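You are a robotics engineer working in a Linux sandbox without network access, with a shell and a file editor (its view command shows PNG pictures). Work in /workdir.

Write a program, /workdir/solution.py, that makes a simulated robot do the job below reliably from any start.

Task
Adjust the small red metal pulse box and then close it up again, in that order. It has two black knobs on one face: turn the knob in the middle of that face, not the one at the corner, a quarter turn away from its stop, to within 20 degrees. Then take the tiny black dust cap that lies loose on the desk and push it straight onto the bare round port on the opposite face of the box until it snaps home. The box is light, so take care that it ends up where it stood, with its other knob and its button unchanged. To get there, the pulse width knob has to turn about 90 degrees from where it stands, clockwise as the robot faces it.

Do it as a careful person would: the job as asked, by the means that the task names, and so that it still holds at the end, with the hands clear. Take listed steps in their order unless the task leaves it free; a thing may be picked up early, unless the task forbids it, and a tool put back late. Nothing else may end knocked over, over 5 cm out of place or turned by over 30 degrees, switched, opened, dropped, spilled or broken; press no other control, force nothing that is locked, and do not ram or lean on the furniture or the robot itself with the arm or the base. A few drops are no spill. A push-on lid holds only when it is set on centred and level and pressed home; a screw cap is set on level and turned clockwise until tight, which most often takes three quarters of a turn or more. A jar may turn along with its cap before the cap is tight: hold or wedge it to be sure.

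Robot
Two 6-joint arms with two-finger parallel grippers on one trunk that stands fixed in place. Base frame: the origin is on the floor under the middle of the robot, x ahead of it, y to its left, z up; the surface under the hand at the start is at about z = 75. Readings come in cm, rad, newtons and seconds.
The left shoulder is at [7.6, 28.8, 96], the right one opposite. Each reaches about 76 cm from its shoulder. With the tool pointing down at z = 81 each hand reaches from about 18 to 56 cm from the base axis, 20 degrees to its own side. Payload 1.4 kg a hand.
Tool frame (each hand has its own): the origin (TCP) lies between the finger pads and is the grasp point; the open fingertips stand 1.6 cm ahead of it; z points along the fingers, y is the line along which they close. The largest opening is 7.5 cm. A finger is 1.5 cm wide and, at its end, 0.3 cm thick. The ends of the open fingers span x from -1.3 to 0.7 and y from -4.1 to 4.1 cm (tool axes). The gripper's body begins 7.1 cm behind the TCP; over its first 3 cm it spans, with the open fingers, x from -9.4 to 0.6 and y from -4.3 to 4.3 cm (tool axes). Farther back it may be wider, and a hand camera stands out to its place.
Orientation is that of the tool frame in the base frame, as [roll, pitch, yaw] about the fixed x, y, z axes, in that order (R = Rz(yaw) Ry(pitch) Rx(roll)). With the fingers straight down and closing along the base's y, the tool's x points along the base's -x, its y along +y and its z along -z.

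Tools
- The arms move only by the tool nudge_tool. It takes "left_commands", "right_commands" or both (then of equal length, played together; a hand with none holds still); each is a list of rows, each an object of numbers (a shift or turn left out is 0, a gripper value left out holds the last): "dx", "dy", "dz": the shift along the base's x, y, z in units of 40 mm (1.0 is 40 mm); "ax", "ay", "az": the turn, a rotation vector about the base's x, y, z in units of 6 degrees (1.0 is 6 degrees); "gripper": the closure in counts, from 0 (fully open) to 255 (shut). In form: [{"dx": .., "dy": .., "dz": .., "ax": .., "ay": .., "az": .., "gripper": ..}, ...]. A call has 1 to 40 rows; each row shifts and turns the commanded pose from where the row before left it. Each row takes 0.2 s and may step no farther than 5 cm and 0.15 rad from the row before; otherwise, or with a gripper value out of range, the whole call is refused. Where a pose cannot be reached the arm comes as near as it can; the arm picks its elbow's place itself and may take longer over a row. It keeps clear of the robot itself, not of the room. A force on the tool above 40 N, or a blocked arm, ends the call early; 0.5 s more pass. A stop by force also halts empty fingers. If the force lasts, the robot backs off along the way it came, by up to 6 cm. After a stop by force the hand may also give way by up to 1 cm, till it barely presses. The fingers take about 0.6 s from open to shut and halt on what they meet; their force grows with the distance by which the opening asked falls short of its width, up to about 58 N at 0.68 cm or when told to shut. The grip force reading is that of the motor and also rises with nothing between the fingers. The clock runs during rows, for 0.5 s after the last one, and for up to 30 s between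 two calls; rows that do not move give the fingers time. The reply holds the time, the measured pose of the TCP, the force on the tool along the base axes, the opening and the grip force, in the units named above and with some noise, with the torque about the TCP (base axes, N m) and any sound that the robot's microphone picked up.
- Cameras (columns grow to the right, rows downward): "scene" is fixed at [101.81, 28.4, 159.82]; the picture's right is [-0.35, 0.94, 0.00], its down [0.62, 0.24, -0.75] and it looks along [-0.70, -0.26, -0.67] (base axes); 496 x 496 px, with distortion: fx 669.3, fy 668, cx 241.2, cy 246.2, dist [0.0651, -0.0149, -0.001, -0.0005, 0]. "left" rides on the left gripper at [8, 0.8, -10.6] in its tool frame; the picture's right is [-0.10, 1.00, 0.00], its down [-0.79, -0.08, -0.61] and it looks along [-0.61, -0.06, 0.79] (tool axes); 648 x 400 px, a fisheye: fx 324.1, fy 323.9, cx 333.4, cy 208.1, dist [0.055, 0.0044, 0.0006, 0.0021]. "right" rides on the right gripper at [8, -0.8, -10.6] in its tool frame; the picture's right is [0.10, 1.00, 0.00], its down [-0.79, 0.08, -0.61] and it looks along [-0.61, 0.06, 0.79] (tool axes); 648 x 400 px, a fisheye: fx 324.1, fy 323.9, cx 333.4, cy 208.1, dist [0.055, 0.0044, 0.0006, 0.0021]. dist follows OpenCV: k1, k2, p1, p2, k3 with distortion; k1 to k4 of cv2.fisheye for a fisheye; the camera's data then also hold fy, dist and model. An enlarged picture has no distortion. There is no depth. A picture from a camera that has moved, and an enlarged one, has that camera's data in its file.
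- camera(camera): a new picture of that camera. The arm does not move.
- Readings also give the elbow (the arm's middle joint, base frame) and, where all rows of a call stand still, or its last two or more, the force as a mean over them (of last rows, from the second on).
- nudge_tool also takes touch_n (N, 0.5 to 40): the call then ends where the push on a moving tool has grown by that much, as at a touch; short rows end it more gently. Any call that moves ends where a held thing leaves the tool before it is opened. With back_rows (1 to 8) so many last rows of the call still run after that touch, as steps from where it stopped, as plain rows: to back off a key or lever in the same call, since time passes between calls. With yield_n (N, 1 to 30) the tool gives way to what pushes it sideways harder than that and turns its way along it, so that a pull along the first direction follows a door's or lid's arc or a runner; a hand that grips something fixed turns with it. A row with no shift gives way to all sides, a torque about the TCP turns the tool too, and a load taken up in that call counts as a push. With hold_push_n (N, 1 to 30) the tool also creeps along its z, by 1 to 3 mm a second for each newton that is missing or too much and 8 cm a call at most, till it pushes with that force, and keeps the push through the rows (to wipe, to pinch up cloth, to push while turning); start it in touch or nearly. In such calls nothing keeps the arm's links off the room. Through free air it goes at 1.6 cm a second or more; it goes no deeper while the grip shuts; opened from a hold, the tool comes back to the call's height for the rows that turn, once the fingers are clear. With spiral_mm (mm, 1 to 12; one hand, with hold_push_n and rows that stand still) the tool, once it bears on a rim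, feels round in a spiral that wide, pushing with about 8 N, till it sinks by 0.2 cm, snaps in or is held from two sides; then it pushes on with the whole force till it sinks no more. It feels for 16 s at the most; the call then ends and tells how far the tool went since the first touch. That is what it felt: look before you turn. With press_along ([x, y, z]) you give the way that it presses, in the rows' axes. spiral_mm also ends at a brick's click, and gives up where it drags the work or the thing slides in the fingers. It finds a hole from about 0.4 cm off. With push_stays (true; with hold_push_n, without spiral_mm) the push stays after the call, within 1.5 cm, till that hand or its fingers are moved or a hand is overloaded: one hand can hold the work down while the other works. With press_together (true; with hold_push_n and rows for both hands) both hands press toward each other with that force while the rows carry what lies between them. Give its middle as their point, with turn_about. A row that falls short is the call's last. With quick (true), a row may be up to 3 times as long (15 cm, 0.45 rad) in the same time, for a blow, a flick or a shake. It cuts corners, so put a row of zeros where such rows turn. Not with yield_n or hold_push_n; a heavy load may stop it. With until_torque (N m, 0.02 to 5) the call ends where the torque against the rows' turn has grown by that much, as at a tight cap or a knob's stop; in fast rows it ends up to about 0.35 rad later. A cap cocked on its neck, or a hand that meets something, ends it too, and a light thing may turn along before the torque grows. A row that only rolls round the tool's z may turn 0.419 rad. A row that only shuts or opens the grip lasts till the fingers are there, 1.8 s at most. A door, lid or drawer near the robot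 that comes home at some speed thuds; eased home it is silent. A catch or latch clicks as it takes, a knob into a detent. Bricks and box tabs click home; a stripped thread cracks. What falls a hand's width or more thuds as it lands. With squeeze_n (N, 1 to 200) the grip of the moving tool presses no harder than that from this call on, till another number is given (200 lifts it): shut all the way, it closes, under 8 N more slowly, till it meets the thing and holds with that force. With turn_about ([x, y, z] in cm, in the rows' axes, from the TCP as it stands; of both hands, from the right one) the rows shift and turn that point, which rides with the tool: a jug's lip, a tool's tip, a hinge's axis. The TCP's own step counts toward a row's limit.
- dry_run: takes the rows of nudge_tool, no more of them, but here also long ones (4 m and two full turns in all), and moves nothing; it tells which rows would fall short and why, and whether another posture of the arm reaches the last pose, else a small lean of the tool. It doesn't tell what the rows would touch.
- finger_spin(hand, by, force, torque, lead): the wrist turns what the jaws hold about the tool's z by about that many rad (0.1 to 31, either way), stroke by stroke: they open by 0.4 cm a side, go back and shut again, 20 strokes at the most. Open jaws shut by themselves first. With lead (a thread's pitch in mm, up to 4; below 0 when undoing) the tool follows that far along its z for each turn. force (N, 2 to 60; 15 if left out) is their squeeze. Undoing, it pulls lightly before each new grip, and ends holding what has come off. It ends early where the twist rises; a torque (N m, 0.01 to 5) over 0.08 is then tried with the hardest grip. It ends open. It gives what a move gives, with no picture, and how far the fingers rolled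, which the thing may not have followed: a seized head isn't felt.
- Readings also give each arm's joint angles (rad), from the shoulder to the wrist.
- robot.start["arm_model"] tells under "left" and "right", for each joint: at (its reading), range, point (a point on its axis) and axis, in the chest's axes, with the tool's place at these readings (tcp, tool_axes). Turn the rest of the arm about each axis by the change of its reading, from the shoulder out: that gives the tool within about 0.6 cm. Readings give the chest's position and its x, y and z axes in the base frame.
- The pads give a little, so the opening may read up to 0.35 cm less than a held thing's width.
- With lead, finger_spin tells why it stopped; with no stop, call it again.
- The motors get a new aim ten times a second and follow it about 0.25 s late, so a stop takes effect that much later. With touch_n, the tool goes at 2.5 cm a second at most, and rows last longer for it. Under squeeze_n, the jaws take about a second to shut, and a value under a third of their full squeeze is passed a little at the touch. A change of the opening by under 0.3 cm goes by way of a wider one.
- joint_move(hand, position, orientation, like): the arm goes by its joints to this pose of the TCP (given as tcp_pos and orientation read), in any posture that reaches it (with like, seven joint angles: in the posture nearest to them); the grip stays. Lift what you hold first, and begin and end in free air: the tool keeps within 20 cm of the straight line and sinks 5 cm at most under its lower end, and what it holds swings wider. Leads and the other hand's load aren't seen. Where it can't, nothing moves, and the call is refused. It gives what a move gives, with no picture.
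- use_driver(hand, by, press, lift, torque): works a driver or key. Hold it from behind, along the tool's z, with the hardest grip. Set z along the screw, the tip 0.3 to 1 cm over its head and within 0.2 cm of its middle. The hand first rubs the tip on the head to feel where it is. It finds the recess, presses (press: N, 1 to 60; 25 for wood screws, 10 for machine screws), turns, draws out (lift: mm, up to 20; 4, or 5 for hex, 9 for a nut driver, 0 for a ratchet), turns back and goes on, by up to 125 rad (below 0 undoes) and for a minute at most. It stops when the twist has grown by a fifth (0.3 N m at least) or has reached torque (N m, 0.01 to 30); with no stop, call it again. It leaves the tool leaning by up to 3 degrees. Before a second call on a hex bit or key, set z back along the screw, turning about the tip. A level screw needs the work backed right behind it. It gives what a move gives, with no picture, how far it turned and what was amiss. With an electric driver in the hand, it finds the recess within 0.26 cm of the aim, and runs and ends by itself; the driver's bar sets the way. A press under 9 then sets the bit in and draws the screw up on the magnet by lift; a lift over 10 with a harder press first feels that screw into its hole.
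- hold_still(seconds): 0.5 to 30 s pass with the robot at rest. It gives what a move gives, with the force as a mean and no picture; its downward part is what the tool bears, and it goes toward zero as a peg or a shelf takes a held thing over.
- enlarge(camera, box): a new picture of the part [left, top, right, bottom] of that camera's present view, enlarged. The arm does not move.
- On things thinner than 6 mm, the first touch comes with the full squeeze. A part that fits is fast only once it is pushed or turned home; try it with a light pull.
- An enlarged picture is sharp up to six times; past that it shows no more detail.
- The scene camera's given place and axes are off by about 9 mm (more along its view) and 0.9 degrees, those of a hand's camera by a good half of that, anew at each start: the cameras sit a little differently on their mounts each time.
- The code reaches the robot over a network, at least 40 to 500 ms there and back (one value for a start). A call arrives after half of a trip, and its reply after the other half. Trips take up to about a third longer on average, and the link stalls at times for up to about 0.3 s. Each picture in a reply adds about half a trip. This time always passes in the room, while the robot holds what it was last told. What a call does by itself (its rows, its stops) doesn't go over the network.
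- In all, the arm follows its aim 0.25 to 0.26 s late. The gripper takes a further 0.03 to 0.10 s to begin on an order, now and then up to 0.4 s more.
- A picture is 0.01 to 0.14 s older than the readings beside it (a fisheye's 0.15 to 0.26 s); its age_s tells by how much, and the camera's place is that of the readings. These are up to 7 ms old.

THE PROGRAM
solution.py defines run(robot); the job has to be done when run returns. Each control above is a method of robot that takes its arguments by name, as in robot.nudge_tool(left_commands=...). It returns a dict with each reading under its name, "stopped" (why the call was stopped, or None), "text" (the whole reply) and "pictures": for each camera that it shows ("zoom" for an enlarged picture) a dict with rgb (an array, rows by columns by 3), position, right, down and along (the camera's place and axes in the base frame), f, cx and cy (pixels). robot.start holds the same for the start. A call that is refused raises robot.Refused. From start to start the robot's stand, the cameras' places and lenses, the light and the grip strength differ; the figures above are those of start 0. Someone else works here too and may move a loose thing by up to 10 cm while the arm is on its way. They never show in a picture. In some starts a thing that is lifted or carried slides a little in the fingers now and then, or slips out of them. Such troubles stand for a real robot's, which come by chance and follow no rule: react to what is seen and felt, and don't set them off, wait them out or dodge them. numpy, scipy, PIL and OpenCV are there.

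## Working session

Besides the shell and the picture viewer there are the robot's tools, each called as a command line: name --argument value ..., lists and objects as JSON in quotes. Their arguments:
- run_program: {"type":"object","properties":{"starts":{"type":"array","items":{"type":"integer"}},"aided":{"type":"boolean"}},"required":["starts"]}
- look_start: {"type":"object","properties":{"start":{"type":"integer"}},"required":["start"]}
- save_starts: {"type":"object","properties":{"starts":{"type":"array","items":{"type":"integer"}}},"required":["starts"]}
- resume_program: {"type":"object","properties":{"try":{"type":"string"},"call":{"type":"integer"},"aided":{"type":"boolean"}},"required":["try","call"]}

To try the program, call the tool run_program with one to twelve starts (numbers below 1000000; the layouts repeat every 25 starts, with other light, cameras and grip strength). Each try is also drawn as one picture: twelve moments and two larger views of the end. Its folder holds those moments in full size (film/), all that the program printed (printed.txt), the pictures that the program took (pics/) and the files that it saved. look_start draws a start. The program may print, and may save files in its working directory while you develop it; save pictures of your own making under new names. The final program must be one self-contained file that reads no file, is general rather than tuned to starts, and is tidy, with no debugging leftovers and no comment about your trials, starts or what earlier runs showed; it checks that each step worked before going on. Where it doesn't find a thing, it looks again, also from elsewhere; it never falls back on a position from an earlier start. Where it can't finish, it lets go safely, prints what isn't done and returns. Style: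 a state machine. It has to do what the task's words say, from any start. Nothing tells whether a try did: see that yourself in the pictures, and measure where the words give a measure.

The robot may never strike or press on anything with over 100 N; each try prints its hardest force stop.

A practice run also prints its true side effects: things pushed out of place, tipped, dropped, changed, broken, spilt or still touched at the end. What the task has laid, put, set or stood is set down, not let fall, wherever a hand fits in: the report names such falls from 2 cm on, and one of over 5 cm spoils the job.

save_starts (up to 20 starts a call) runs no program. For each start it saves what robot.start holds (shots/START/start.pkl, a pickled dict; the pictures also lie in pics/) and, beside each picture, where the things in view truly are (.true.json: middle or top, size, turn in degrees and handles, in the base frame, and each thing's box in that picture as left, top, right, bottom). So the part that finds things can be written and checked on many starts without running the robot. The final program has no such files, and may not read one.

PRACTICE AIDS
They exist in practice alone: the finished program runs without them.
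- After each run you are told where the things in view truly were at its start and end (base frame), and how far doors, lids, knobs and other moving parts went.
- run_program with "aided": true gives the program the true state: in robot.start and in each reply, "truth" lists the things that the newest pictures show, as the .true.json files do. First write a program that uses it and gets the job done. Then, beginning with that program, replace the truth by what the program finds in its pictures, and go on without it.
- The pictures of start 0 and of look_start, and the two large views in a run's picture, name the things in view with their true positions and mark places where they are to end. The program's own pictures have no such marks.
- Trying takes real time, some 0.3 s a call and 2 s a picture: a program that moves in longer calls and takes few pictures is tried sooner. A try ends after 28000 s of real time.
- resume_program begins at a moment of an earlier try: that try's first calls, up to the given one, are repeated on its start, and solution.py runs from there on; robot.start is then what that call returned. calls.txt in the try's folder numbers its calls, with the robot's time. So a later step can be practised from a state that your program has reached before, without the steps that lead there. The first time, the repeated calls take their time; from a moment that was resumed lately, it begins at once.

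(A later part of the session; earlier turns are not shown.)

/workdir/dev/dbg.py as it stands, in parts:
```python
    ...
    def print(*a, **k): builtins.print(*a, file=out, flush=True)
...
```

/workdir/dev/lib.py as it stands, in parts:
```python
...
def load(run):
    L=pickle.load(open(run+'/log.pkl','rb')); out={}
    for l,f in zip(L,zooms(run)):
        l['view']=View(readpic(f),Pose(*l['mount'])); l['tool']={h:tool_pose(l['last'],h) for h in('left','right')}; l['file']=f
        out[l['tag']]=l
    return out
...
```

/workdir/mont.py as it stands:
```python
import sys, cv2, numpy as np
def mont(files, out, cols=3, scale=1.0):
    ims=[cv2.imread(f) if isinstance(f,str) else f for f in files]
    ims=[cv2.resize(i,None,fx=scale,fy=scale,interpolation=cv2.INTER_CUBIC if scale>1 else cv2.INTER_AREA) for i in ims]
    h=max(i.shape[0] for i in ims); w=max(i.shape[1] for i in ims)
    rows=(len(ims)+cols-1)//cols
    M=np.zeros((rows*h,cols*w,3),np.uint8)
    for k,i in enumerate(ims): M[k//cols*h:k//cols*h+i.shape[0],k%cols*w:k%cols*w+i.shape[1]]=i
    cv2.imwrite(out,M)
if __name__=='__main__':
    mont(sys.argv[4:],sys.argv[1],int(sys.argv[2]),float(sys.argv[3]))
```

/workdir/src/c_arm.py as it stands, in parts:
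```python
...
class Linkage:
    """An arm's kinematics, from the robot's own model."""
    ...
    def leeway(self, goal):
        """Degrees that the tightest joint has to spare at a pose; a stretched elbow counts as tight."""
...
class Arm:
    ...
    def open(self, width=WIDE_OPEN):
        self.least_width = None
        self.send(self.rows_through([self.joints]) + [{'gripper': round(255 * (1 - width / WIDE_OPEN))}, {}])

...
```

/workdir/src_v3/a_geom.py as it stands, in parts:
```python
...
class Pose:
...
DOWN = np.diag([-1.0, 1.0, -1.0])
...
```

run_program --starts '[1,2,3,4,5,6,8,9]' --aided true

```text
start 1: the program ran to its end; ended at 262 s after 138 calls; force stops 0; side effects: none; picture: runs/022_start1/film.png
truly, at the start (base frame, cm): pulse width knob middle [35.8, -13.0, 76.2], turned to 0.0 degrees (shut 0.0, open 270.0); pulse box fibre port middle [41.3, -14.8, 76.2], turned 90.0 degrees; red pulse box middle [38.5, -13.1, 76.1], turned 0.0 degrees; pulse box power button middle [41.0, -13.5, 76.2], slid to -0.0 (shut 0.0, open 0.2); pulse rate knob middle [35.9, -11.4, 76.2], turned to 0.0 degrees (shut 0.0, open 270.0); green plug middle [44.0, 0.9, 75.3], turned -143.0 degrees; gate transformer board middle [37.9, -5.7, 76.4], turned -5.0 degrees; transformer wire middle [42.6, -3.5, 75.3]; transformer wire middle [42.8, -3.6, 75.3]; driver dust cap middle [46.0, -3.8, 75.8], turned -88.0 degrees; pulse box dust cap middle [52.0, 5.0, 75.5], turned -180.0 degrees; driver board middle [49.5, -4.0, 76.0], turned 2.0 degrees; 3A gate lead plug middle [55.3, -6.0, 75.3], turned 137.0 degrees; white phono tail middle [59.4, -12.6, 75.5]; audio jack plug middle [57.9, -8.4, 76.0], turned -5.0 degrees; 4A gate lead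 plug middle [54.8, -4.7, 75.3], turned 160.0 degrees
truly, at the end (base frame, cm): pulse width knob middle [35.6, -13.1, 76.2], turned to 90.3 degrees (shut 0.0, open 270.0); pulse box fibre port middle [41.0, -14.8, 76.2], turned 89.0 degrees; pulse box power button middle [40.7, -13.6, 76.2], slid to -0.0 (shut 0.0, open 0.2); red pulse box middle [38.3, -13.2, 76.1], turned -1.0 degrees; pulse box dust cap middle [41.4, -14.8, 76.2], turned -91.0 degrees; pulse rate knob middle [35.6, -11.5, 76.2], turned to 0.0 degrees (shut 0.0, open 270.0); gate transformer board middle [37.9, -5.7, 76.4], turned -5.0 degrees; transformer wire middle [42.8, -3.6, 75.3]; transformer wire middle [42.6, -3.5, 75.3]; driver dust cap middle [46.0, -3.8, 75.8], turned -88.0 degrees; driver board middle [49.5, -4.0, 76.0], turned 2.0 degrees; green plug middle [44.0, 0.9, 75.3], turned -143.0 degrees; 3A gate lead plug middle [55.3, -6.0, 75.3], turned 137.0 degrees; 4A gate lead plug middle [54.8, -4.7, 75.3], turned 160.0 degrees; 1A gate lead plug middle [57.1, -8.0, 75.3], turned 155.0 degrees; audio jack plug middle [57.9, -8.4, 76.0], turned -5.0 degrees
truly, parts that move: pulse width knob turns from 0 (shut) to 270 (open) degrees: 0 at the start, 0 to 90.3 on the way, 90.3 at the end; pulse box power button slides from 0 (shut) to 2 (open) mm: -0 at the start, -0 to -0 on the way, -0 at the end; pulse rate knob turns from 0 (shut) to 270 (open) degrees: 0 at the start, 0 to 0 on the way, 0 at the end

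start 2: the program ran to its end; ended at 337 s after 168 calls; force stops 0; side effects: none; picture: runs/022_start2/film.png
truly, at the start (base frame, cm): pulse width knob middle [35.8, -8.0, 76.2], turned to 0.0 degrees (shut 0.0, open 270.0); pulse box fibre port middle [41.3, -9.8, 76.2], turned 90.0 degrees; red pulse box middle [38.5, -8.1, 76.1], turned 0.0 degrees; pulse box power button middle [41.0, -8.5, 76.2], slid to -0.0 (shut 0.0, open 0.2); pulse rate knob middle [35.9, -6.4, 76.2], turned to 0.0 degrees (shut 0.0, open 270.0); gate transformer board middle [37.9, -0.7, 76.4], turned -5.0 degrees; transformer wire middle [42.8, 1.4, 75.3]; transformer wire middle [42.6, 1.5, 75.3]; driver dust cap middle [46.0, 1.2, 75.8], turned -89.0 degrees; driver board middle [49.5, 1.0, 76.0], turned 1.0 degrees; green plug middle [44.0, 5.9, 75.3], turned -143.0 degrees; white phono tail middle [59.4, -7.6, 75.5]; audio jack plug middle [57.9, -3.5, 76.0], turned -5.0 degrees; yellow-ringed fibre plug middle [62.4, -12.4, 75.8], turned 96.0 degrees; white phono plug middle [59.5, -3.5, 75.9], turned -26.0 degrees; black audio lead middle [61.5, -8.4, 75.2]
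truly, at the end (base frame, cm): pulse width knob middle [36.0, -7.8, 76.2], turned to 91.0 degrees (shut 0.0, open 270.0); pulse box fibre port middle [41.5, -9.6, 76.2], turned 89.0 degrees; pulse box power button middle [41.2, -8.3, 76.2], slid to -0.0 (shut 0.0, open 0.2); pulse box dust cap middle [41.9, -9.6, 76.2], turned -91.0 degrees; red pulse box middle [38.7, -7.9, 76.1], turned -1.0 degrees; pulse rate knob middle [36.0, -6.2, 76.2], turned to 0.0 degrees (shut 0.0, open 270.0); gate transformer board middle [37.9, -0.7, 76.4], turned -5.0 degrees; transformer wire middle [42.8, 1.4, 75.3]; transformer wire middle [42.6, 1.5, 75.3]; driver dust cap middle [46.0, 1.2, 75.8], turned -89.0 degrees; driver board middle [49.5, 1.0, 76.0], turned 1.0 degrees; green plug middle [44.0, 5.9, 75.3], turned -143.0 degrees; 3A gate lead plug middle [55.3, -1.0, 75.3], turned 137.0 degrees; 4A gate lead plug middle [54.8, 0.3, 75.3], turned 160.0 degrees; 1A gate lead plug middle [57.1, -3.0, 75.3], turned 155.0 degrees; audio jack plug middle [57.9, -3.5, 76.0], turned -5.0 degrees
truly, parts that move: pulse width knob turns from 0 (shut) to 270 (open) degrees: 0 at the start, 0 to 91 on the way, 91 at the end; pulse box power button slides from 0 (shut) to 2 (open) mm: -0 at the start, -0 to -0 on the way, -0 at the end; pulse rate knob turns from 0 (shut) to 270 (open) degrees: 0 at the start, 0 to 0 on the way, 0 at the end; phase switch slides from 0 (shut) to 2 (open) mm: 0 at the start, 0 to 0 on the way, 0 at the end

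start 3: the program ran to its end; ended at 467 s after 219 calls; force stops 0; side effects: interrupter was pushed out of place; picture: runs/022_start3/film.png
truly, at the start (base frame, cm): pulse width knob middle [30.8, -8.0, 76.2], turned to 0.0 degrees (shut 0.0, open 270.0); pulse box fibre port middle [36.3, -9.8, 76.2], turned 90.0 degrees; green plug middle [39.0, 5.9, 75.3], turned -143.0 degrees; gate transformer board middle [32.9, -0.7, 76.4], turned -5.0 degrees; transformer wire middle [37.6, 1.5, 75.3]; transformer wire middle [37.8, 1.4, 75.3]; driver dust cap middle [41.0, 1.2, 75.8], turned -89.0 degrees; driver board middle [44.5, 1.0, 76.0], turned 1.0 degrees; pulse box dust cap middle [47.0, 10.0, 75.5], turned 180.0 degrees; pulse rate knob middle [30.9, -6.4, 76.2], turned to 0.0 degrees (shut 0.0, open 270.0); red pulse box middle [33.5, -8.1, 76.1], turned 0.0 degrees; 4A gate lead plug middle [49.8, 0.3, 75.3], turned 160.0 degrees; 3A gate lead plug middle [50.3, -1.0, 75.3], turned 137.0 degrees; 2A gate lead plug middle [52.3, -1.3, 75.3], turned -38.0 degrees; 1A gate lead plug middle [52.1, -3.0, 75.3], turned 155.0 degrees; audio jack plug middle [52.9, -3.5, 76.0], turned -5.0 degrees
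truly, at the end (base frame, cm): pulse width knob middle [27.9, -16.9, 76.2], turned to 89.6 degrees (shut 0.0, open 270.0); pulse box fibre port middle [33.5, -15.8, 76.2], turned 119.0 degrees; pulse box power button middle [32.6, -14.8, 76.2], slid to -0.0 (shut 0.0, open 0.2); red pulse box middle [30.3, -15.7, 76.1], turned 29.0 degrees; pulse box dust cap middle [33.9, -15.6, 76.2], turned -61.0 degrees; pulse rate knob middle [27.1, -15.5, 76.2], turned to 0.0 degrees (shut 0.0, open 270.0); green plug middle [39.0, 5.9, 75.3], turned -143.0 degrees; transformer wire middle [37.6, 1.5, 75.3]; transformer wire middle [37.8, 1.4, 75.3]; gate transformer board middle [32.9, -0.7, 76.4], turned -5.0 degrees; driver dust cap middle [41.0, 1.2, 75.8], turned -89.0 degrees; driver board middle [44.5, 1.0, 76.0], turned 1.0 degrees; 4A gate lead plug middle [49.8, 0.3, 75.3], turned 160.0 degrees; 3A gate lead plug middle [50.3, -1.0, 75.3], turned 137.0 degrees; white phono tail middle [54.4, -7.6, 75.5]; 1A gate lead plug middle [52.1, -3.0, 75.3], turned 155.0 degrees
truly, parts that move: pulse width knob turns from 0 (shut) to 270 (open) degrees: 0 at the start, 0 to 89.6 on the way, 89.6 at the end; pulse rate knob turns from 0 (shut) to 270 (open) degrees: 0 at the start, 0 to 0 on the way, 0 at the end; pulse box power button slides from 0 (shut) to 2 (open) mm: -0 at the start, -0 to -0 on the way, -0 at the end; yellow-ringed fibre plug's bayonet sleeve turns from 90 (shut) to 0 (open) degrees: 0 at the start, 0 to 0 on the way, 0 at the end; phase switch slides from 0 (shut) to 2 (open) mm: 0 at the start, 0 to 0 on the way, 0 at the end

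start 4: the program ran to its end; ended at 300 s after 143 calls; force stops 0; side effects: none; picture: runs/022_start4/film.png
truly, at the start (base frame, cm): pulse width knob middle [35.8, -13.0, 76.2], turned to 0.0 degrees (shut 0.0, open 270.0); pulse box fibre port middle [41.3, -14.8, 76.2], turned 90.0 degrees; green plug middle [44.0, 0.9, 75.3], turned -143.0 degrees; gate transformer board middle [37.9, -5.7, 76.4], turned -5.0 degrees; transformer wire middle [42.6, -3.5, 75.3]; transformer wire middle [42.8, -3.6, 75.3]; driver dust cap middle [46.0, -3.8, 75.8], turned -89.0 degrees; pulse rate knob middle [35.9, -11.4, 76.2], turned to 0.0 degrees (shut 0.0, open 270.0); pulse box dust cap middle [52.0, 5.0, 75.5], turned 180.0 degrees; driver board middle [49.5, -4.0, 76.0], turned 1.0 degrees; red pulse box middle [38.5, -13.1, 76.1], turned 0.0 degrees; 4A gate lead plug middle [54.8, -4.7, 75.3], turned 160.0 degrees; 3A gate lead plug middle [55.3, -6.0, 75.3], turned 137.0 degrees; 2A gate lead plug middle [57.3, -6.3, 75.3], turned -38.0 degrees; 1A gate lead plug middle [57.1, -8.0, 75.3], turned 155.0 degrees; audio jack plug middle [57.9, -8.5, 76.0], turned -5.0 degrees
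truly, at the end (base frame, cm): pulse width knob middle [35.5, -12.8, 76.2], turned to 55.4 degrees (shut 0.0, open 270.0); pulse box fibre port middle [40.9, -14.6, 76.2], turned 89.0 degrees; pulse box power button middle [40.6, -13.3, 76.2], slid to -0.0 (shut 0.0, open 0.2); red pulse box middle [38.2, -12.9, 76.1], turned -1.0 degrees; pulse box dust cap middle [41.3, -14.6, 76.2], turned -91.0 degrees; pulse rate knob middle [35.5, -11.2, 76.2], turned to 0.0 degrees (shut 0.0, open 270.0); gate transformer board middle [37.9, -5.7, 76.4], turned -5.0 degrees; transformer wire middle [42.8, -3.6, 75.3]; transformer wire middle [42.6, -3.5, 75.3]; driver dust cap middle [46.0, -3.8, 75.8], turned -89.0 degrees; driver board middle [49.5, -4.0, 76.0], turned 1.0 degrees; green plug middle [44.0, 0.9, 75.3], turned -143.0 degrees; 3A gate lead plug middle [55.3, -6.0, 75.3], turned 137.0 degrees; 4A gate lead plug middle [54.8, -4.7, 75.3], turned 160.0 degrees; 1A gate lead plug middle [57.1, -8.0, 75.3], turned 155.0 degrees; audio jack plug middle [57.9, -8.5, 76.0], turned -5.0 degrees
truly, parts that move: pulse width knob turns from 0 (shut) to 270 (open) degrees: 0 at the start, 0 to 88.9 on the way, 55.4 at the end; pulse rate knob turns from 0 (shut) to 270 (open) degrees: 0 at the start, 0 to 0 on the way, 0 at the end; pulse box power button slides from 0 (shut) to 2 (open) mm: -0 at the start, -0 to -0 on the way, -0 at the end; phase switch slides from 0 (shut) to 2 (open) mm: 0 at the start, 0 to 0 on the way, 0 at the end

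start 5: the program ran to its end; ended at 392 s after 174 calls; force stops 0; side effects: none; picture: runs/022_start5/film.png
truly, at the start (base frame, cm): pulse width knob middle [35.8, -8.0, 76.2], turned to 0.0 degrees (shut 0.0, open 270.0); pulse box fibre port middle [41.3, -9.8, 76.2], turned 90.0 degrees; pulse rate knob middle [35.9, -6.4, 76.2], turned to 0.0 degrees (shut 0.0, open 270.0); red pulse box middle [38.5, -8.1, 76.1], turned 0.0 degrees; pulse box power button middle [41.0, -8.5, 76.2], slid to -0.0 (shut 0.0, open 0.2); gate transformer board middle [37.9, -0.7, 76.4], turned -5.0 degrees; transformer wire middle [42.6, 1.5, 75.3]; transformer wire middle [42.8, 1.4, 75.3]; green plug middle [44.0, 5.9, 75.3], turned -143.0 degrees; driver dust cap middle [46.0, 1.2, 75.8], turned -89.0 degrees; driver board middle [49.5, 1.0, 76.0], turned 1.0 degrees; pulse box dust cap middle [52.0, 10.0, 75.5], turned 180.0 degrees; 3A gate lead plug middle [55.3, -1.0, 75.3], turned 137.0 degrees; 4A gate lead plug middle [54.8, 0.3, 75.3], turned 160.0 degrees; black twist tie middle [58.5, -8.1, 75.5]; audio jack plug middle [57.9, -3.5, 76.0], turned -5.0 degrees
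truly, at the end (base frame, cm): pulse width knob middle [35.8, -8.0, 76.2], turned to 110.9 degrees (shut 0.0, open 270.0); pulse box fibre port middle [41.3, -9.7, 76.2], turned 90.0 degrees; pulse box power button middle [41.0, -8.4, 76.2], slid to -0.0 (shut 0.0, open 0.2); pulse box dust cap middle [41.7, -9.7, 76.2], turned -90.0 degrees; red pulse box middle [38.5, -8.0, 76.1], turned 0.0 degrees; pulse rate knob middle [35.8, -6.3, 76.2], turned to 0.0 degrees (shut 0.0, open 270.0); gate transformer board middle [37.9, -0.7, 76.4], turned -5.0 degrees; transformer wire middle [42.8, 1.4, 75.3]; transformer wire middle [42.6, 1.5, 75.3]; driver dust cap middle [46.0, 1.2, 75.8], turned -89.0 degrees; driver board middle [49.5, 1.0, 76.0], turned 1.0 degrees; green plug middle [44.0, 5.9, 75.3], turned -143.0 degrees; 3A gate lead plug middle [55.3, -1.0, 75.3], turned 137.0 degrees; 4A gate lead plug middle [54.8, 0.3, 75.3], turned 160.0 degrees; 1A gate lead plug middle [57.1, -3.0, 75.3], turned 155.0 degrees; audio jack plug middle [57.9, -3.5, 76.0], turned -5.0 degrees
truly, parts that move: pulse width knob turns from 0 (shut) to 270 (open) degrees: 0 at the start, 0 to 110.9 on the way, 110.9 at the end; pulse rate knob turns from 0 (shut) to 270 (open) degrees: 0 at the start, 0 to 0 on the way, 0 at the end; pulse box power button slides from 0 (shut) to 2 (open) mm: -0 at the start, -0 to -0 on the way, -0 at the end

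start 6: the program ran to its end; ended at 328 s after 139 calls; force stops 0; side effects: none; picture: runs/022_start6/film.png
truly, at the start (base frame, cm): pulse width knob middle [30.8, -8.0, 76.2], turned to 0.0 degrees (shut 0.0, open 270.0); pulse box fibre port middle [36.3, -9.8, 76.2], turned 90.0 degrees; green plug middle [39.0, 5.9, 75.3], turned -143.0 degrees; gate transformer board middle [32.9, -0.7, 76.4], turned -5.0 degrees; transformer wire middle [37.6, 1.5, 75.3]; transformer wire middle [37.8, 1.4, 75.3]; driver dust cap middle [41.0, 1.2, 75.8], turned -89.0 degrees; pulse box dust cap middle [47.0, 10.0, 75.5], turned 180.0 degrees; driver board middle [44.5, 1.0, 76.0], turned 1.0 degrees; pulse rate knob middle [30.9, -6.4, 76.2], turned to 0.0 degrees (shut 0.0, open 270.0); red pulse box middle [33.5, -8.1, 76.1], turned 0.0 degrees; pulse box power button middle [36.0, -8.5, 76.2], slid to -0.0 (shut 0.0, open 0.2); number 4 gate lead middle [59.0, 2.7, 75.2]; driver power lead middle [59.2, 2.8, 75.2]; number 2 gate lead middle [59.1, 1.6, 75.3]; number 3 gate lead middle [59.6, 1.1, 75.3]
truly, at the end (base frame, cm): pulse width knob middle [30.5, -8.0, 76.2], turned to 90.1 degrees (shut 0.0, open 270.0); pulse box fibre port middle [36.1, -9.6, 76.2], turned 90.0 degrees; pulse box power button middle [35.7, -8.4, 76.2], slid to -0.0 (shut 0.0, open 0.2); red pulse box middle [33.2, -8.0, 76.1], turned 0.0 degrees; pulse box dust cap middle [36.5, -9.6, 76.2], turned -90.0 degrees; pulse rate knob middle [30.6, -6.3, 76.2], turned to 0.0 degrees (shut 0.0, open 270.0); gate transformer board middle [32.9, -0.7, 76.4], turned -5.0 degrees; transformer wire middle [37.8, 1.4, 75.3]; transformer wire middle [37.6, 1.5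, 75.3]; driver dust cap middle [41.0, 1.2, 75.8], turned -89.0 degrees; driver board middle [44.5, 1.0, 76.0], turned 1.0 degrees; green plug middle [39.0, 5.9, 75.3], turned -143.0 degrees; 3A gate lead plug middle [50.3, -1.0, 75.3], turned 137.0 degrees; 4A gate lead plug middle [49.8, 0.3, 75.3], turned 160.0 degrees; 1A gate lead plug middle [52.1, -3.0, 75.3], turned 155.0 degrees; audio jack plug middle [52.9, -3.5, 76.0], turned -5.0 degrees
truly, parts that move: pulse width knob turns from 0 (shut) to 270 (open) degrees: 0 at the start, 0 to 90.1 on the way, 90.1 at the end; pulse rate knob turns from 0 (shut) to 270 (open) degrees: 0 at the start, 0 to 0 on the way, 0 at the end; pulse box power button slides from 0 (shut) to 2 (open) mm: -0 at the start, -0 to -0 on the way, -0 at the end

start 8: the program ran to its end; ended at 255 s after 112 calls; force stops 0; side effects: none; picture: runs/022_start8/film.png
truly, at the start (base frame, cm): pulse width knob middle [35.8, -8.0, 76.2], turned to 0.0 degrees (shut 0.0, open 270.0); pulse box fibre port middle [41.3, -9.8, 76.2], turned 90.0 degrees; red pulse box middle [38.5, -8.1, 76.1], turned 0.0 degrees; pulse box power button middle [41.0, -8.5, 76.2], slid to -0.0 (shut 0.0, open 0.2); pulse rate knob middle [35.9, -6.4, 76.2], turned to 0.0 degrees (shut 0.0, open 270.0); gate transformer board middle [37.9, -0.7, 76.4], turned -5.0 degrees; transformer wire middle [42.8, 1.4, 75.3]; transformer wire middle [42.6, 1.5, 75.3]; driver dust cap middle [46.0, 1.2, 75.8], turned -89.0 degrees; driver board middle [49.5, 1.0, 76.0], turned 1.0 degrees; green plug middle [44.0, 5.9, 75.3], turned -143.0 degrees; white phono tail middle [59.4, -7.6, 75.5]; 3A gate lead plug middle [55.3,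 -1.0, 75.3], turned 137.0 degrees; red phono tail middle [59.6, -7.4, 75.5]; audio jack plug middle [57.9, -3.5, 76.0], turned -5.0 degrees; 4A gate lead plug middle [54.8, 0.3, 75.3], turned 160.0 degrees
truly, at the end (base frame, cm): pulse width knob middle [35.9, -7.9, 76.2], turned to 90.2 degrees (shut 0.0, open 270.0); pulse box fibre port middle [41.4, -9.6, 76.2], turned 90.0 degrees; red pulse box middle [38.6, -7.9, 76.1], turned 0.0 degrees; pulse box dust cap middle [52.2, 9.9, 75.5], turned 179.0 degrees; pulse box power button middle [41.1, -8.3, 76.2], slid to -0.0 (shut 0.0, open 0.2); pulse rate knob middle [35.9, -6.2, 76.2], turned to 0.0 degrees (shut 0.0, open 270.0); gate transformer board middle [37.9, -0.7, 76.4], turned -5.0 degrees; driver board middle [49.5, 1.0, 76.0], turned 1.0 degrees; green plug middle [44.0, 5.9, 75.3], turned -143.0 degrees; 4A gate lead plug middle [54.8, 0.3, 75.3], turned 160.0 degrees; driver dust cap middle [46.0, 1.2, 75.8], turned -89.0 degrees; transformer wire middle [42.8, 1.4, 75.3]; transformer wire middle [42.6, 1.5, 75.3]; 3A gate lead plug middle [55.3, -1.0, 75.3], turned 137.0 degrees; 2A gate lead plug middle [57.3, -1.3, 75.3], turned -38.0 degrees; 1A gate lead plug middle [57.1, -3.0, 75.3], turned 155.0 degrees
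truly, parts that move: pulse width knob turns from 0 (shut) to 270 (open) degrees: 0 at the start, 0 to 90.2 on the way, 90.2 at the end; pulse box power button slides from 0 (shut) to 2 (open) mm: -0 at the start, -0 to -0 on the way, -0 at the end; pulse rate knob turns from 0 (shut) to 270 (open) degrees: 0 at the start, 0 to 0 on the way, 0 at the end

start 9: the program ran to its end; ended at 665 s after 346 calls; force stops 0; side effects: none; picture: runs/022_start9/film.png
truly, at the start (base frame, cm): pulse width knob middle [30.8, -8.0, 76.2], turned to 0.0 degrees (shut 0.0, open 270.0); pulse box fibre port middle [36.3, -9.8, 76.2], turned 90.0 degrees; pulse box power button middle [36.0, -8.5, 76.2], slid to -0.0 (shut 0.0, open 0.2); red pulse box middle [33.5, -8.1, 76.1], turned 0.0 degrees; pulse rate knob middle [30.9, -6.4, 76.2], turned to 0.0 degrees (shut 0.0, open 270.0); gate transformer board middle [32.9, -0.7, 76.4], turned -5.0 degrees; driver dust cap middle [41.0, 1.2, 75.8], turned -89.0 degrees; transformer wire middle [37.8, 1.4, 75.3]; transformer wire middle [37.6, 1.5, 75.3]; green plug middle [39.0, 5.9, 75.3], turned -143.0 degrees; driver board middle [44.5, 1.0, 76.0], turned 1.0 degrees; white phono tail middle [54.4, -7.6, 75.5]; red phono tail middle [54.6, -7.4, 75.5]; 3A gate lead plug middle [50.3, -1.0, 75.3], turned 137.0 degrees; 4A gate lead plug middle [49.8, 0.3, 75.3], turned 160.0 degrees; yellow-ringed fibre plug middle [57.4, -12.4, 75.8], turned 96.0 degrees
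truly, at the end (base frame, cm): pulse width knob middle [30.9, -8.0, 76.2], turned to 90.8 degrees (shut 0.0, open 270.0); pulse box fibre port middle [36.4, -9.7, 76.2], turned 90.0 degrees; pulse box dust cap middle [43.5, 5.1, 75.5], turned 177.0 degrees; green plug middle [39.0, 5.9, 75.3], turned -143.0 degrees; driver dust cap middle [41.0, 1.2, 75.8], turned -89.0 degrees; driver board middle [44.5, 1.0, 76.0], turned 1.0 degrees; phase switch middle [44.1, -0.1, 75.7], slid to 0.0 (shut 0.0, open 0.2); transformer wire middle [37.8, 1.4, 75.3]; transformer wire middle [37.6, 1.5, 75.3]; 4A gate lead plug middle [49.8, 0.3, 75.3], turned 160.0 degrees; 3A gate lead plug middle [50.3, -1.0, 75.3], turned 137.0 degrees; gate transformer board middle [32.9, -0.7, 76.4], turned -5.0 degrees; 2A gate lead plug middle [52.3, -1.3, 75.3], turned -38.0 degrees; 1A gate lead plug middle [52.1, -3.0, 75.3], turned 155.0 degrees; audio jack plug middle [52.9, -3.5, 76.0], turned -5.0 degrees; white phono plug middle [54.5, -3.5, 75.9], turned -26.0 degrees
truly, parts that move: pulse width knob turns from 0 (shut) to 270 (open) degrees: 0 at the start, 0 to 90.8 on the way, 90.8 at the end; pulse box power button slides from 0 (shut) to 2 (open) mm: -0 at the start, -0 to -0 on the way, -0 at the end; pulse rate knob turns from 0 (shut) to 270 (open) degrees: 0 at the start, 0 to 0 on the way, 0 at the end; phase switch slides from 0 (shut) to 2 (open) mm: 0 at the start, 0 to 0 on the way, 0 at the end
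```

```bash
cd /workdir && cat > sum.sh <<'E'
#!/bin/sh
for d in /workdir/runs/$1*; do echo "== $(basename $d) steps $(grep -c '^port' $d/out.txt) att $(grep -c 'push_cap/see_held_cap' $d/out.txt) tilt $(grep '^port' $d/out.txt | sed -e 's/.*\[\(.*\)\].*/\1/' | awk '{t=sqrt($1*$1+$2*$2); if(t>m)m=t} END{printf "%.1f", m}') shove $(grep '^port' $d/out.txt | awk '{if($NF>m)m=$NF} END{print m}') knob $(grep -c '^knob miss' $d/out.txt) cap $(grep -c '^cap miss' $d/out.txt) | $(grep -E 'INJECT|Setback|^inspect|Not done|Traceback|Error|The knob' $d/out.txt | sed -e 's/\(0\.[0-9][0-9]\)[0-9]*/\1/' -e 's/The knob is turned.*/DONE/' -e 's/Setback: //' | uniq -c | sed -e 's/^ *1 //' -e 's/^ *//' | tr '\n' ';')"; done
E
chmod +x sum.sh; ./sum.sh 022; grep -n -A45 INJECTED runs/022_start9/out.txt | cut -c1-200
```

```text
== 022_start1 steps 14 att 1 tilt 2.1 shove 0.04 knob 6 cap 3 | INJECT 1 cap [7, 6, 60];the left arm cannot reach [58.8  9.8 80.5].;inspect 0.77;DONE;
== 022_start2 steps 13 att 1 tilt 1.6 shove 0.07 knob 7 cap 6 | INJECT 2 cap [-8, 5, 90];INJECTED;the cap is no longer where it was.;inspect 0.64;DONE;
== 022_start3 steps 12 att 1 tilt 1.2 shove 0.04 knob 19 cap 3 | INJECT 3 box [-3, -8, 30];INJECTED <[ 30.32 -14.45  76.49] [ 5.7  0.3 27.9]>;the right camera does not show the box clearly.;the left arm stopped short of [24.5 -7.8 85.2].;inspect 0.76;DONE;
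== 022_start4 steps 11 att 1 tilt 1.3 shove 0.04 knob 13 cap 2 | INJECT 4 over [];INJECTED;inspect 0.76;DONE;
== 022_start5 steps 12 att 1 tilt 1.5 shove 0.1 knob 9 cap 3 | INJECT 5 moved [];INJECTED;the knob has moved.;inspect 0.72;DONE;
== 022_start6 steps 10 att 1 tilt 0.6 shove 0.06 knob 7 cap 4 | INJECT 6 bare [];INJECTED;inspect 0.04;the cap is not on the port.;inspect 0.65;DONE;
== 022_start8 steps 0 att 0 tilt 0.0 shove  knob 8 cap 2 | INJECT 8 quit [];Not done: pushing the cap on.;
== 022_start9 steps 0 att 0 tilt 0.0 shove  knob 8 cap 3 | INJECT 9 drop [3, 25];INJECTED;dropped.;3 the cap is no longer where it was.;the left arm cannot reach [42.  0. 91.].;3 the cap is no longer where it was.;the left arm cannot reach [42.  0. 91.].;3 the cap is no longer where it was.;the left arm cannot reach [42.  0. 91.].;2 the cap is no longer where it was.;Not done: pushing the cap on.;
136:INJECTED
137-Setback: dropped.
138-      .79 t174 l n3 [43.52 13.54 81.08] F[-2.8, 2.7, -0.3] w2.47 g0.0 q[ 34  45  84  49 122  30]  [171] 
139-      .80 t175 l n3 [43.53 13.56 83.  ] F[-0.4, 0.8, -2.2] w2.47 g0.0 q[ 34  44  82  53 122  30]   
140-      .81 t177 r n3 [ 32.91 -15.06  88.03] F[-1.3, -0.2, -0.3] w7.47 g0.0 q[ 25  20 104  56  90  25]  [0] 
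141-   survey 82 right
142-   look 83 right run/run/find_box  widt=90.8 cap[43.5, 5.1, 75.5] y177.0 t180 box[33.6, -8.1, 76.1] y0.0 t0 rate=0.0
143-     box <[-0.82 -6.64 11.9 ] [  5.1 177.6   1.2]> 0.81
144-     box <[-0.82 -6.64 11.9 ] [  5.1 177.6   1.2]> 0.81
145-      .84 t182 l n3 [43.65 13.54 83.01] F[-0.6, 0.5, -0.4] w7.49 g0.1 q[ 33  44  82  53 122  30]  [0] 
146-      .85 t185 l n13 [34.11  9.81 91.25] F[-0.2, -0.7, -0.3] w7.49 g0.1 q[32 25 89 65 90 33]   
147-   survey 86 left
148-   look 87 left run/find_cap/see_cap  widt=90.8 box[33.6, -8.1, 76.1] y0.0 t0 rate=0.0 cap[43.5, 5.1, 75.5] y177.0 t180
149-     cap <[ 0.31 -9.12 17.74] [-74.4  65.   76.9]> 0.29
150-     cap <[  3.06 -10.59  17.69] [-70.1  65.1  65.4]> 0.37
151-     cap <[  3.05 -10.65  17.82] [ 65.2  71.3 -57.6]> 0.4
152-   look 88 left run/find_cap/see_cap  widt=90.8 box[33.6, -8.1, 76.1] y0.0 t0 rate=0.0 cap[43.5, 5.1, 75.5] y177.0 t180
153-     cap <[-12.04  -5.1   17.89] [-69.   67.5  71.9]> 0.33
154-     cap <[-10.03  -4.62  15.24] [-58.7  77.2  57.4]> 0.37
155-     cap <[-9.99 -4.62 15.17] [ 42.8  82.2 -43.2]> 0.41
156-   look 89 left run/find_cap/see_cap  widt=90.8 box[33.6, -8.1, 76.1] y0.0 t0 rate=0.0 cap[43.5, 5.1, 75.5] y177.0 t180
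157-     cap <[-9.13 -3.18 17.5 ] [-75.1  65.1  75.2]> 0.59
158-     cap <[-8.98 -3.15 17.24] [-75.6  64.   74.5]> 0.62
159-   look 90 left run/find_cap/see_cap  widt=90.8 box[33.6, -8.1, 76.1] y0.0 t0 rate=0.0 cap[43.5, 5.1, 75.5] y177.0 t180
160-     cap <[-16.68 -28.03  18.66] [-62.7  74.   62.9]> 0.27
161-     cap <[-16.73 -28.05  18.7 ] [-9.3 90.2  8.9]> 0.27
162-     cap <[-14.62 -25.66  16.36] [-8.2 90.4  6.3]> 0.28
163-     cap <[-16.74 -28.09  18.72] [ 16.8  89.  -17.1]> 0.31
164-      .91 t194 l n11 [41.84 17.99 90.84] F[-8.7, 1.0, -1.8] w7.49 g0.0 q[16 35 75 70 90 17]   
165-   survey 92 left
166-   look 93 left run/find_cap/see_cap  widt=90.8 box[33.6, -8.1, 76.1] y0.0 t0 rate=0.0 cap[43.5, 5.1, 75.5] y177.0 t180
167-     cap <[ -4.05 -13.47  16.54] [-69.9  70.5  65.6]> 0.33
168-     cap <[ -3.06 -14.61  14.01] [-77.3  65.2  74. ]> 0.43
169-   look 94 left run/find_cap/see_cap  widt=90.8 box[33.6, -8.1, 76.1] y0.0 t0 rate=0.0 cap[43.5, 5.1, 75.5] y177.0 t180
170-     cap <[-13.8  -64.03  18.92] [-69.7  68.9  69.1]> 0.0
171-     cap <[-12.02 -59.42  16.83] [-69.7  68.9  69.1]> 0.0
172-     cap <[-10.39 -54.65  14.63] [-69.7  68.9  69.1]> 0.0
173-     cap <[-13.8  -64.03  18.92] [-47.1  80.5  46.6]> 0.0
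174-     cap <[-12.02 -59.42  16.83] [-47.1  80.5  46.6]> 0.0
175-     cap <[-10.39 -54.65  14.63] [-47.1  80.5  46.6]> 0.0
176-     cap <[-13.8  -64.03  18.92] [-23.8  87.3  23.5]> 0.0
177-     cap <[-12.02 -59.42  16.83] [-23.8  87.3  23.5]> 0.0
178-     cap <[-10.39 -54.65  14.63] [-23.8  87.3  23.5]> 0.0
179-     cap <[-13.8  -64.03  18.92] [-0.2 89.5  0.1]> 0.0
180-     cap <[-12.02 -59.42  16.83] [-0.2 89.5  0.1]> 0.0
181-     cap <[-10.39 -54.65  14.63] [-0.2 89.5  0.1]> 0.0
```

```bash
cd /workdir && grep -n -B7 -A3 'stopped short' runs/022_start3/out.txt | cut -c1-420; grep -E '^stage|^knob miss|^pointer|^put' runs/022_start3/out.txt | tr '\n' ';' | cut -c1-1500; grep -A6 INJECTED runs/022_start3/out.txt | cut -c1-200; cat > /tmp/vp.py <<'E'
import sys; exec(open('/workdir/dev/lib.py').read())
for n in (0,3,7):
  st=pickle.load(open(f'/workdir/shots/{n}/start.pkl','rb')); L,R=Linkage(st,'left'),Linkage(st,'right')
  print([round(L.leeway(Pose([x,y,91],DOWN))) for x,y in((34,10),(42,18),(42,0),(36,-2),(26,18),(26,0))],[round(R.leeway(Pose([x,y,95],DOWN))) for x,y in((34,-12),(42,-4),(42,-20),(26,-4),(36,-4),(38,-20),(26,-20))], st['chest position'])
E
python /tmp/vp.py
```

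```text
64-stage [-10.  35. -50.] 25 25
65-      .40 t84 r n28 [ 30.47 -14.37  80.7 ] F[-4.2, 0.0, 0.2] w5.25 g57.7 q[ 12  44 101  62  66  53]   
66-   look 41 right check_grip/see_held_box/see_box  widt=0.0 box[30.4, -14.8, 80.0] y-48.0 t34 rate=0.0 cap[47.0, 10.0, 75.5] y180.0 t0
67-     box <[-0.28  0.02  0.84] [  -0.8 -177.1    0.7]> 0.87
68-      .42 t88 l n3 [32.88 19.46 87.95] F[-3.0, 0.8, 0.2] w1.89 g0.0 q[ 19  17 108  55  90  19]  [190] 
69-      .43 t97 l n40 [29.62 -3.7  82.83] F[-0.1, 0.4, 1.5] w1.89 g0.1 q[ 68  22 135 -20 111 -49]   
70-      .44 t99 l n9 [27.28 -5.91 83.69] F[1.4, 0.0, 1.4] w1.89 g0.1 q[ 73  22 138 -29 113 -57]   left hand out of reach, approached as far as the arm can: row 5 (row 5: the arm would meet the robot's body; short by 0.4 cm and 0.017 rad)
71:Setback: the left arm stopped short of [24.5 -7.8 85.2].
72-      .45 t101 l n9 [24.46 -3.41 87.19] F[1.8, -3.4, -1.0] w1.89 g0.0 q[ 77   9 144 -21 115 -54]   
73-      .46 t110 l n40 [32.22  8.29 85.54] F[-3.9, 2.9, 0.4] w1.89 g0.1 q[ 40  22 107  43  95  16]   
74-      .47 t113 l n9 [32.89 10.86 87.77] F[-3.4, 1.5, -0.8] w1.89 g0.0 q[31 25 98 58 90 31]   
put 0.64 3.7;stage [-10.  35. -50.] 25 25;put 0.27 0.4;stage [-10.  35. -50.] 26 26;pointer -134.9949146085979;knob miss [0.23 0.2  1.57];knob miss [0.02 0.08 0.79];knob miss [-0.05  0.02 -0.09];pointer -126.31483148346136;knob miss [-0.14  0.24  1.73];knob miss [-0.2   0.08  0.81];knob miss [-0.04  0.02  0.04];pointer -110.38018543028168;knob miss [-0.25  0.13  1.64];knob miss [ 0.1  -0.14  0.71];knob miss [-0.11  0.02 -0.05];pointer -95.26774268289854;knob miss [-0.09  0.2   1.72];knob miss [-0.04 -0.14  0.89];knob miss [ 0.08 -0.23 -0.14];knob miss [ 0.14 -0.11 -0.18];pointer -76.86289122425303;knob miss [-0.03 -0.02  1.66];knob miss [-0.05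 -0.06  0.78];knob miss [-0.04 -0.18 -0.02];pointer -63.58902980830843;knob miss [-0.09  0.08  1.7 ];knob miss [-0.1  -0.08  0.84];knob miss [-0.16  0.05 -0.07];pointer -45.03204476511857;put 0.21 0.5;stage [-10. -35. 120.] 23 23;put 0.11 0.3;
INJECTED <[ 30.32 -14.45  76.49] [ 5.7  0.3 27.9]>
      .21 t43 r n14 [33.74 -6.06 83.85] F[-3.2, -2.7, -0.1] w7.46 g0.0 q[36 30 99 47 89 38]   
   look 22 right take_box/see_standing_box/see_box  widt=0.0 box[30.2, -15.8, 76.1] y29.0 t0 rate=0.0 cap[47.0, 10.0, 75.5] y180.0 t0
     box <[ 0.93 -0.26  5.99] [   0.3 -171.7   -2.5]> 0.0
     box <[ 3.36 -2.36  9.46] [  11.7 -172.2   -0.2]> 0.01
Setback: the right camera does not show the box clearly.
      .23 t48 l n3 [32.91 19.43 88.03] F[-1.8, 0.6, -0.4] w7.5 g0.0 q[ 19  17 108  55  90  19]  [0] 
[23, 18, -180, 8, 29, 22] [15, -11, 10, 16, 7, 14, 19] [0.01, 0.0, 95.99]
[23, 18, -180, 8, 29, 22] [15, -11, 10, 16, 7, 14, 19] [-0.01, -0.0, 95.98]
[23, 18, -180, 8, 29, 22] [15, -11, 10, 16, 7, 14, 19] [-0.02, -0.01, 96.01]
```

```bash
cd /workdir && awk '/^pointer -134/,/^pointer -95/' runs/022_start3/out.txt | cut -c1-330; for d in runs/02[012]_*; do echo $(basename $d) $(grep '^pointer' $d/out.txt | awk '{printf "%.0f ", $2}') '|' $(grep "squeeze_n': 15" $d/out.txt | sed -e 's/.* w\([0-9.]*\) g\([0-9.]*\) .*/\1:\2/' | head -3); done
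```

```text
pointer -134.9949146085979
knob miss [0.23 0.2  1.57]
      .73 t180 l n4 [ 27.53 -12.34  84.06] F[-1.9, 2.6, 2.2] w1.89 g0.0 q[ 74  29 125 -28 111 -45]   
   look 74 left turn_knob/see_presented_box/see_box  widt=0.0 box[30.4, -14.7, 80.2] y-49.0 t37 rate=0.0
     box <[-5.04 -0.08  0.05] [56.8 78.  54.8]> 1.0
knob miss [0.02 0.08 0.79]
      .75 t183 l n3 [ 28.08 -12.84  83.55] F[-0.6, 0.1, 0.1] w1.89 g0.1 q[ 73  31 123 -28 111 -47]   
   look 76 left turn_knob/see_presented_box/see_box  widt=0.0 box[30.4, -14.7, 80.2] y-49.0 t37 rate=0.0
     box <[-4.15  0.01  0.06] [57.9 77.8 56.1]> 0.99
knob miss [-0.05  0.02 -0.09]
      .77 t187 l n4 [ 28.11 -12.87  83.56] F[-0.7, 1.8, 0.0] w0.9 g28.7 q[ 73  31 123 -28 111 -47] {'squeeze_n': 15} [255] 
      .78 t189 l n15 [ 27.92 -12.96  83.55] F[-0.4, -0.1, 3.5] w0.9 g28.1 q[ 74  32 124 -30 111 -55]   left hand out of reach, approached as far as the arm can: row 4 (row 4: the arm would meet the robot's body; short by 0.0 cm and 0.052 rad)
      .79 t191 l n3 [ 28.05 -12.8   83.5 ] F[1.3, 0.5, -1.2] w1.9 g0.0 q[ 74  32 124 -29 111 -55]  [190] 
      .80 t192 l n5 [ 27.03 -11.75  84.5 ] F[1.7, -2.9, -2.6] w1.9 g0.1 q[ 75  28 127 -28 112 -55]   
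      .81 t195 l n6 [ 27.08 -11.58  84.34] F[0.0, -3.2, -0.2] w1.9 g0.0 q[ 74  28 127 -29 112 -40]   
   look 82 left line_up/see_presented_box/see_box  widt=8.8 box[30.5, -14.7, 80.1] y-49.0 t37 rate=0.0
     box <[-5.97 -0.   -0.17] [52.1 79.2 51.6]> 0.93
pointer -126.31483148346136
knob miss [-0.14  0.24  1.73]
      .83 t198 l n4 [ 27.67 -12.13  83.91] F[-1.1, 2.4, 1.6] w1.9 g0.0 q[ 74  30 126 -30 112 -42]   
   look 84 left turn_knob/see_presented_box/see_box  widt=8.8 box[30.5, -14.7, 80.1] y-49.0 t37 rate=0.0
     box <[-5.05  0.11 -0.04] [53.1 78.7 52.7]> 0.94
knob miss [-0.2   0.08  0.81]
      .85 t200 l n4 [ 28.11 -12.74  83.58] F[-1.2, 2.7, 2.2] w1.9 g0.0 q[ 73  31 125 -31 111 -42]   
   look 86 left turn_knob/see_presented_box/see_box  widt=8.8 box[30.5, -14.7, 80.1] y-49.0 t37 rate=0.0
     box <[-4.28 -0.02  0.06] [52.2 78.  51.8]> 0.94
knob miss [-0.04  0.02  0.04]
      .87 t204 l n4 [ 28.1  -12.78  83.64] F[-0.4, 0.1, -0.2] w0.92 g27.4 q[ 73  31 125 -32 111 -42] {'squeeze_n': 15} [255] 
      .88 t206 l n15 [ 28.   -12.92  83.57] F[-0.5, -0.3, 2.1] w0.92 g27.4 q[ 74  33 125 -33 112 -57]   left hand out of reach, approached as far as the arm can: row 7 (row 7: the arm would meet the robot's body; short by 0.0 cm and 0.052 rad)
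      .89 t208 l n3 [ 28.12 -12.95  83.64] F[-0.9, 0.4, 0.6] w1.9 g0.1 q[ 74  33 125 -34 111 -57]  [190] 
      .90 t210 l n5 [ 27.18 -12.    84.83] F[1.1, -3.8, -1.8] w1.9 g0.1 q[ 75  29 128 -33 113 -56]   
      .91 t212 l n5 [ 27.41 -11.6   84.25] F[-0.2, -4.1, -3.9] w1.9 g0.1 q[ 74  28 127 -30 112 -41]   
   look 92 left line_up/see_presented_box/see_box  widt=24.4 box[30.6, -14.7, 80.1] y-50.0 t36 rate=0.0
     box <[-5.88  0.13 -0.11] [51.9 79.1 52.1]> 0.93
pointer -110.38018543028168
knob miss [-0.25  0.13  1.64]
      .93 t215 l n4 [ 27.94 -12.42  84.06] F[-1.2, 2.5, 3.6] w1.9 g0.3 q[ 73  30 125 -31 112 -40]   
   look 94 left turn_knob/see_presented_box/see_box  widt=24.4 box[30.6, -14.7, 80.1] y-50.0 t36 rate=0.0
     box <[-4.95 -0.07  0.25] [50.8 78.6 51.2]> 0.93
knob miss [ 0.1  -0.14  0.71]
      .95 t218 l n3 [ 28.29 -12.79  83.44] F[-1.5, 2.5, -0.6] w1.9 g0.1 q[ 73  32 124 -31 111 -40]   
   look 96 left turn_knob/see_presented_box/see_box  widt=24.4 box[30.6, -14.7, 80.1] y-50.0 t36 rate=0.0
     box <[-4.19  0.05  0.03] [50.1 79.1 50.6]> 0.92
knob miss [-0.11  0.02 -0.05]
      .97 t221 l n4 [ 28.26 -12.8   83.44] F[0.0, 1.1, -0.2] w0.9 g25.8 q[ 73  32 124 -31 111 -40] {'squeeze_n': 15} [255] 
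      .98 t224 l n15 [ 28.18 -12.83  83.4 ] F[-0.7, 0.1, 1.9] w0.92 g27.6 q[ 74  33 125 -33 112 -55]   left hand out of reach, approached as far as the arm can: row 7 (row 7: the arm would meet the robot's body; short by 0.0 cm and 0.052 rad)
      .99 t225 l n3 [ 28.24 -12.83  83.45] F[-0.6, -1.0, 0.1] w1.9 g0.1 q[ 74  33 125 -33 112 -55]  [190] 
      .100 t227 l n5 [ 27.38 -11.75  84.38] F[1.2, -2.9, -3.6] w1.9 g0.0 q[ 75  29 128 -32 113 -55]   
      .101 t229 l n5 [ 27.31 -11.64  84.31] F[-0.5, 0.3, -3.1] w1.9 g0.0 q[ 74  28 127 -30 112 -40]   
   look 102 left line_up/see_presented_box/see_box  widt=39.9 box[30.7, -14.7, 80.0] y-50.0 t36 rate=0.0
     box <[-5.96 -0.05 -0.11] [51.4 79.3 51.7]> 0.93
pointer -95.26774268289854
020_start11 -135 -89 -43 | 0.94:21.9 0.92:23.6
020_start15 -135 -89 -44 | 0.92:22.1 0.9:23.9
020_start16 -135 -89 -44 | 0.92:22.9 0.9:24.8
020_start7 -135 -89 -44 | 0.9:25.2 0.9:23.8
021_start15 -135 -89 -45 | 0.9:22.2 0.9:25.0
021_start17 -135 -89 -45 | 0.88:34.3 0.9:27.7
021_start19 -135 -89 -44 | 0.92:21.2 0.92:23.5
021_start20 -135 -89 -43 | 0.91:22.4 0.94:15.4
021_start21 -135 -89 -45 | 0.92:15.8 0.92:24.2
021_start7 -135 -92 -43 | 0.9:19.5 0.9:23.7
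022_start1 -135 -89 -44 | 0.91:28.8 0.91:22.6
022_start2 -135 -90 -43 | 0.9:24.5 0.92:12.3
022_start3 -135 -126 -110 -95 -77 -64 -45 | 0.9:28.7 0.92:27.4 0.9:25.8
022_start4 -135 -87 -46 -79 | 0.94:14.9 0.92:26.1 0.9:28.0
022_start5 -135 -90 -43 -44 -23 | 0.9:29.8 0.9:27.2 0.9:21.8
022_start6 -135 -89 -44 | 0.92:24.5 0.89:20.8
022_start8 -135 -88 -45 | 0.91:28.7 0.91:26.7
022_start9 -135 -89 -43 | 0.91:23.2 0.89:23.4
```

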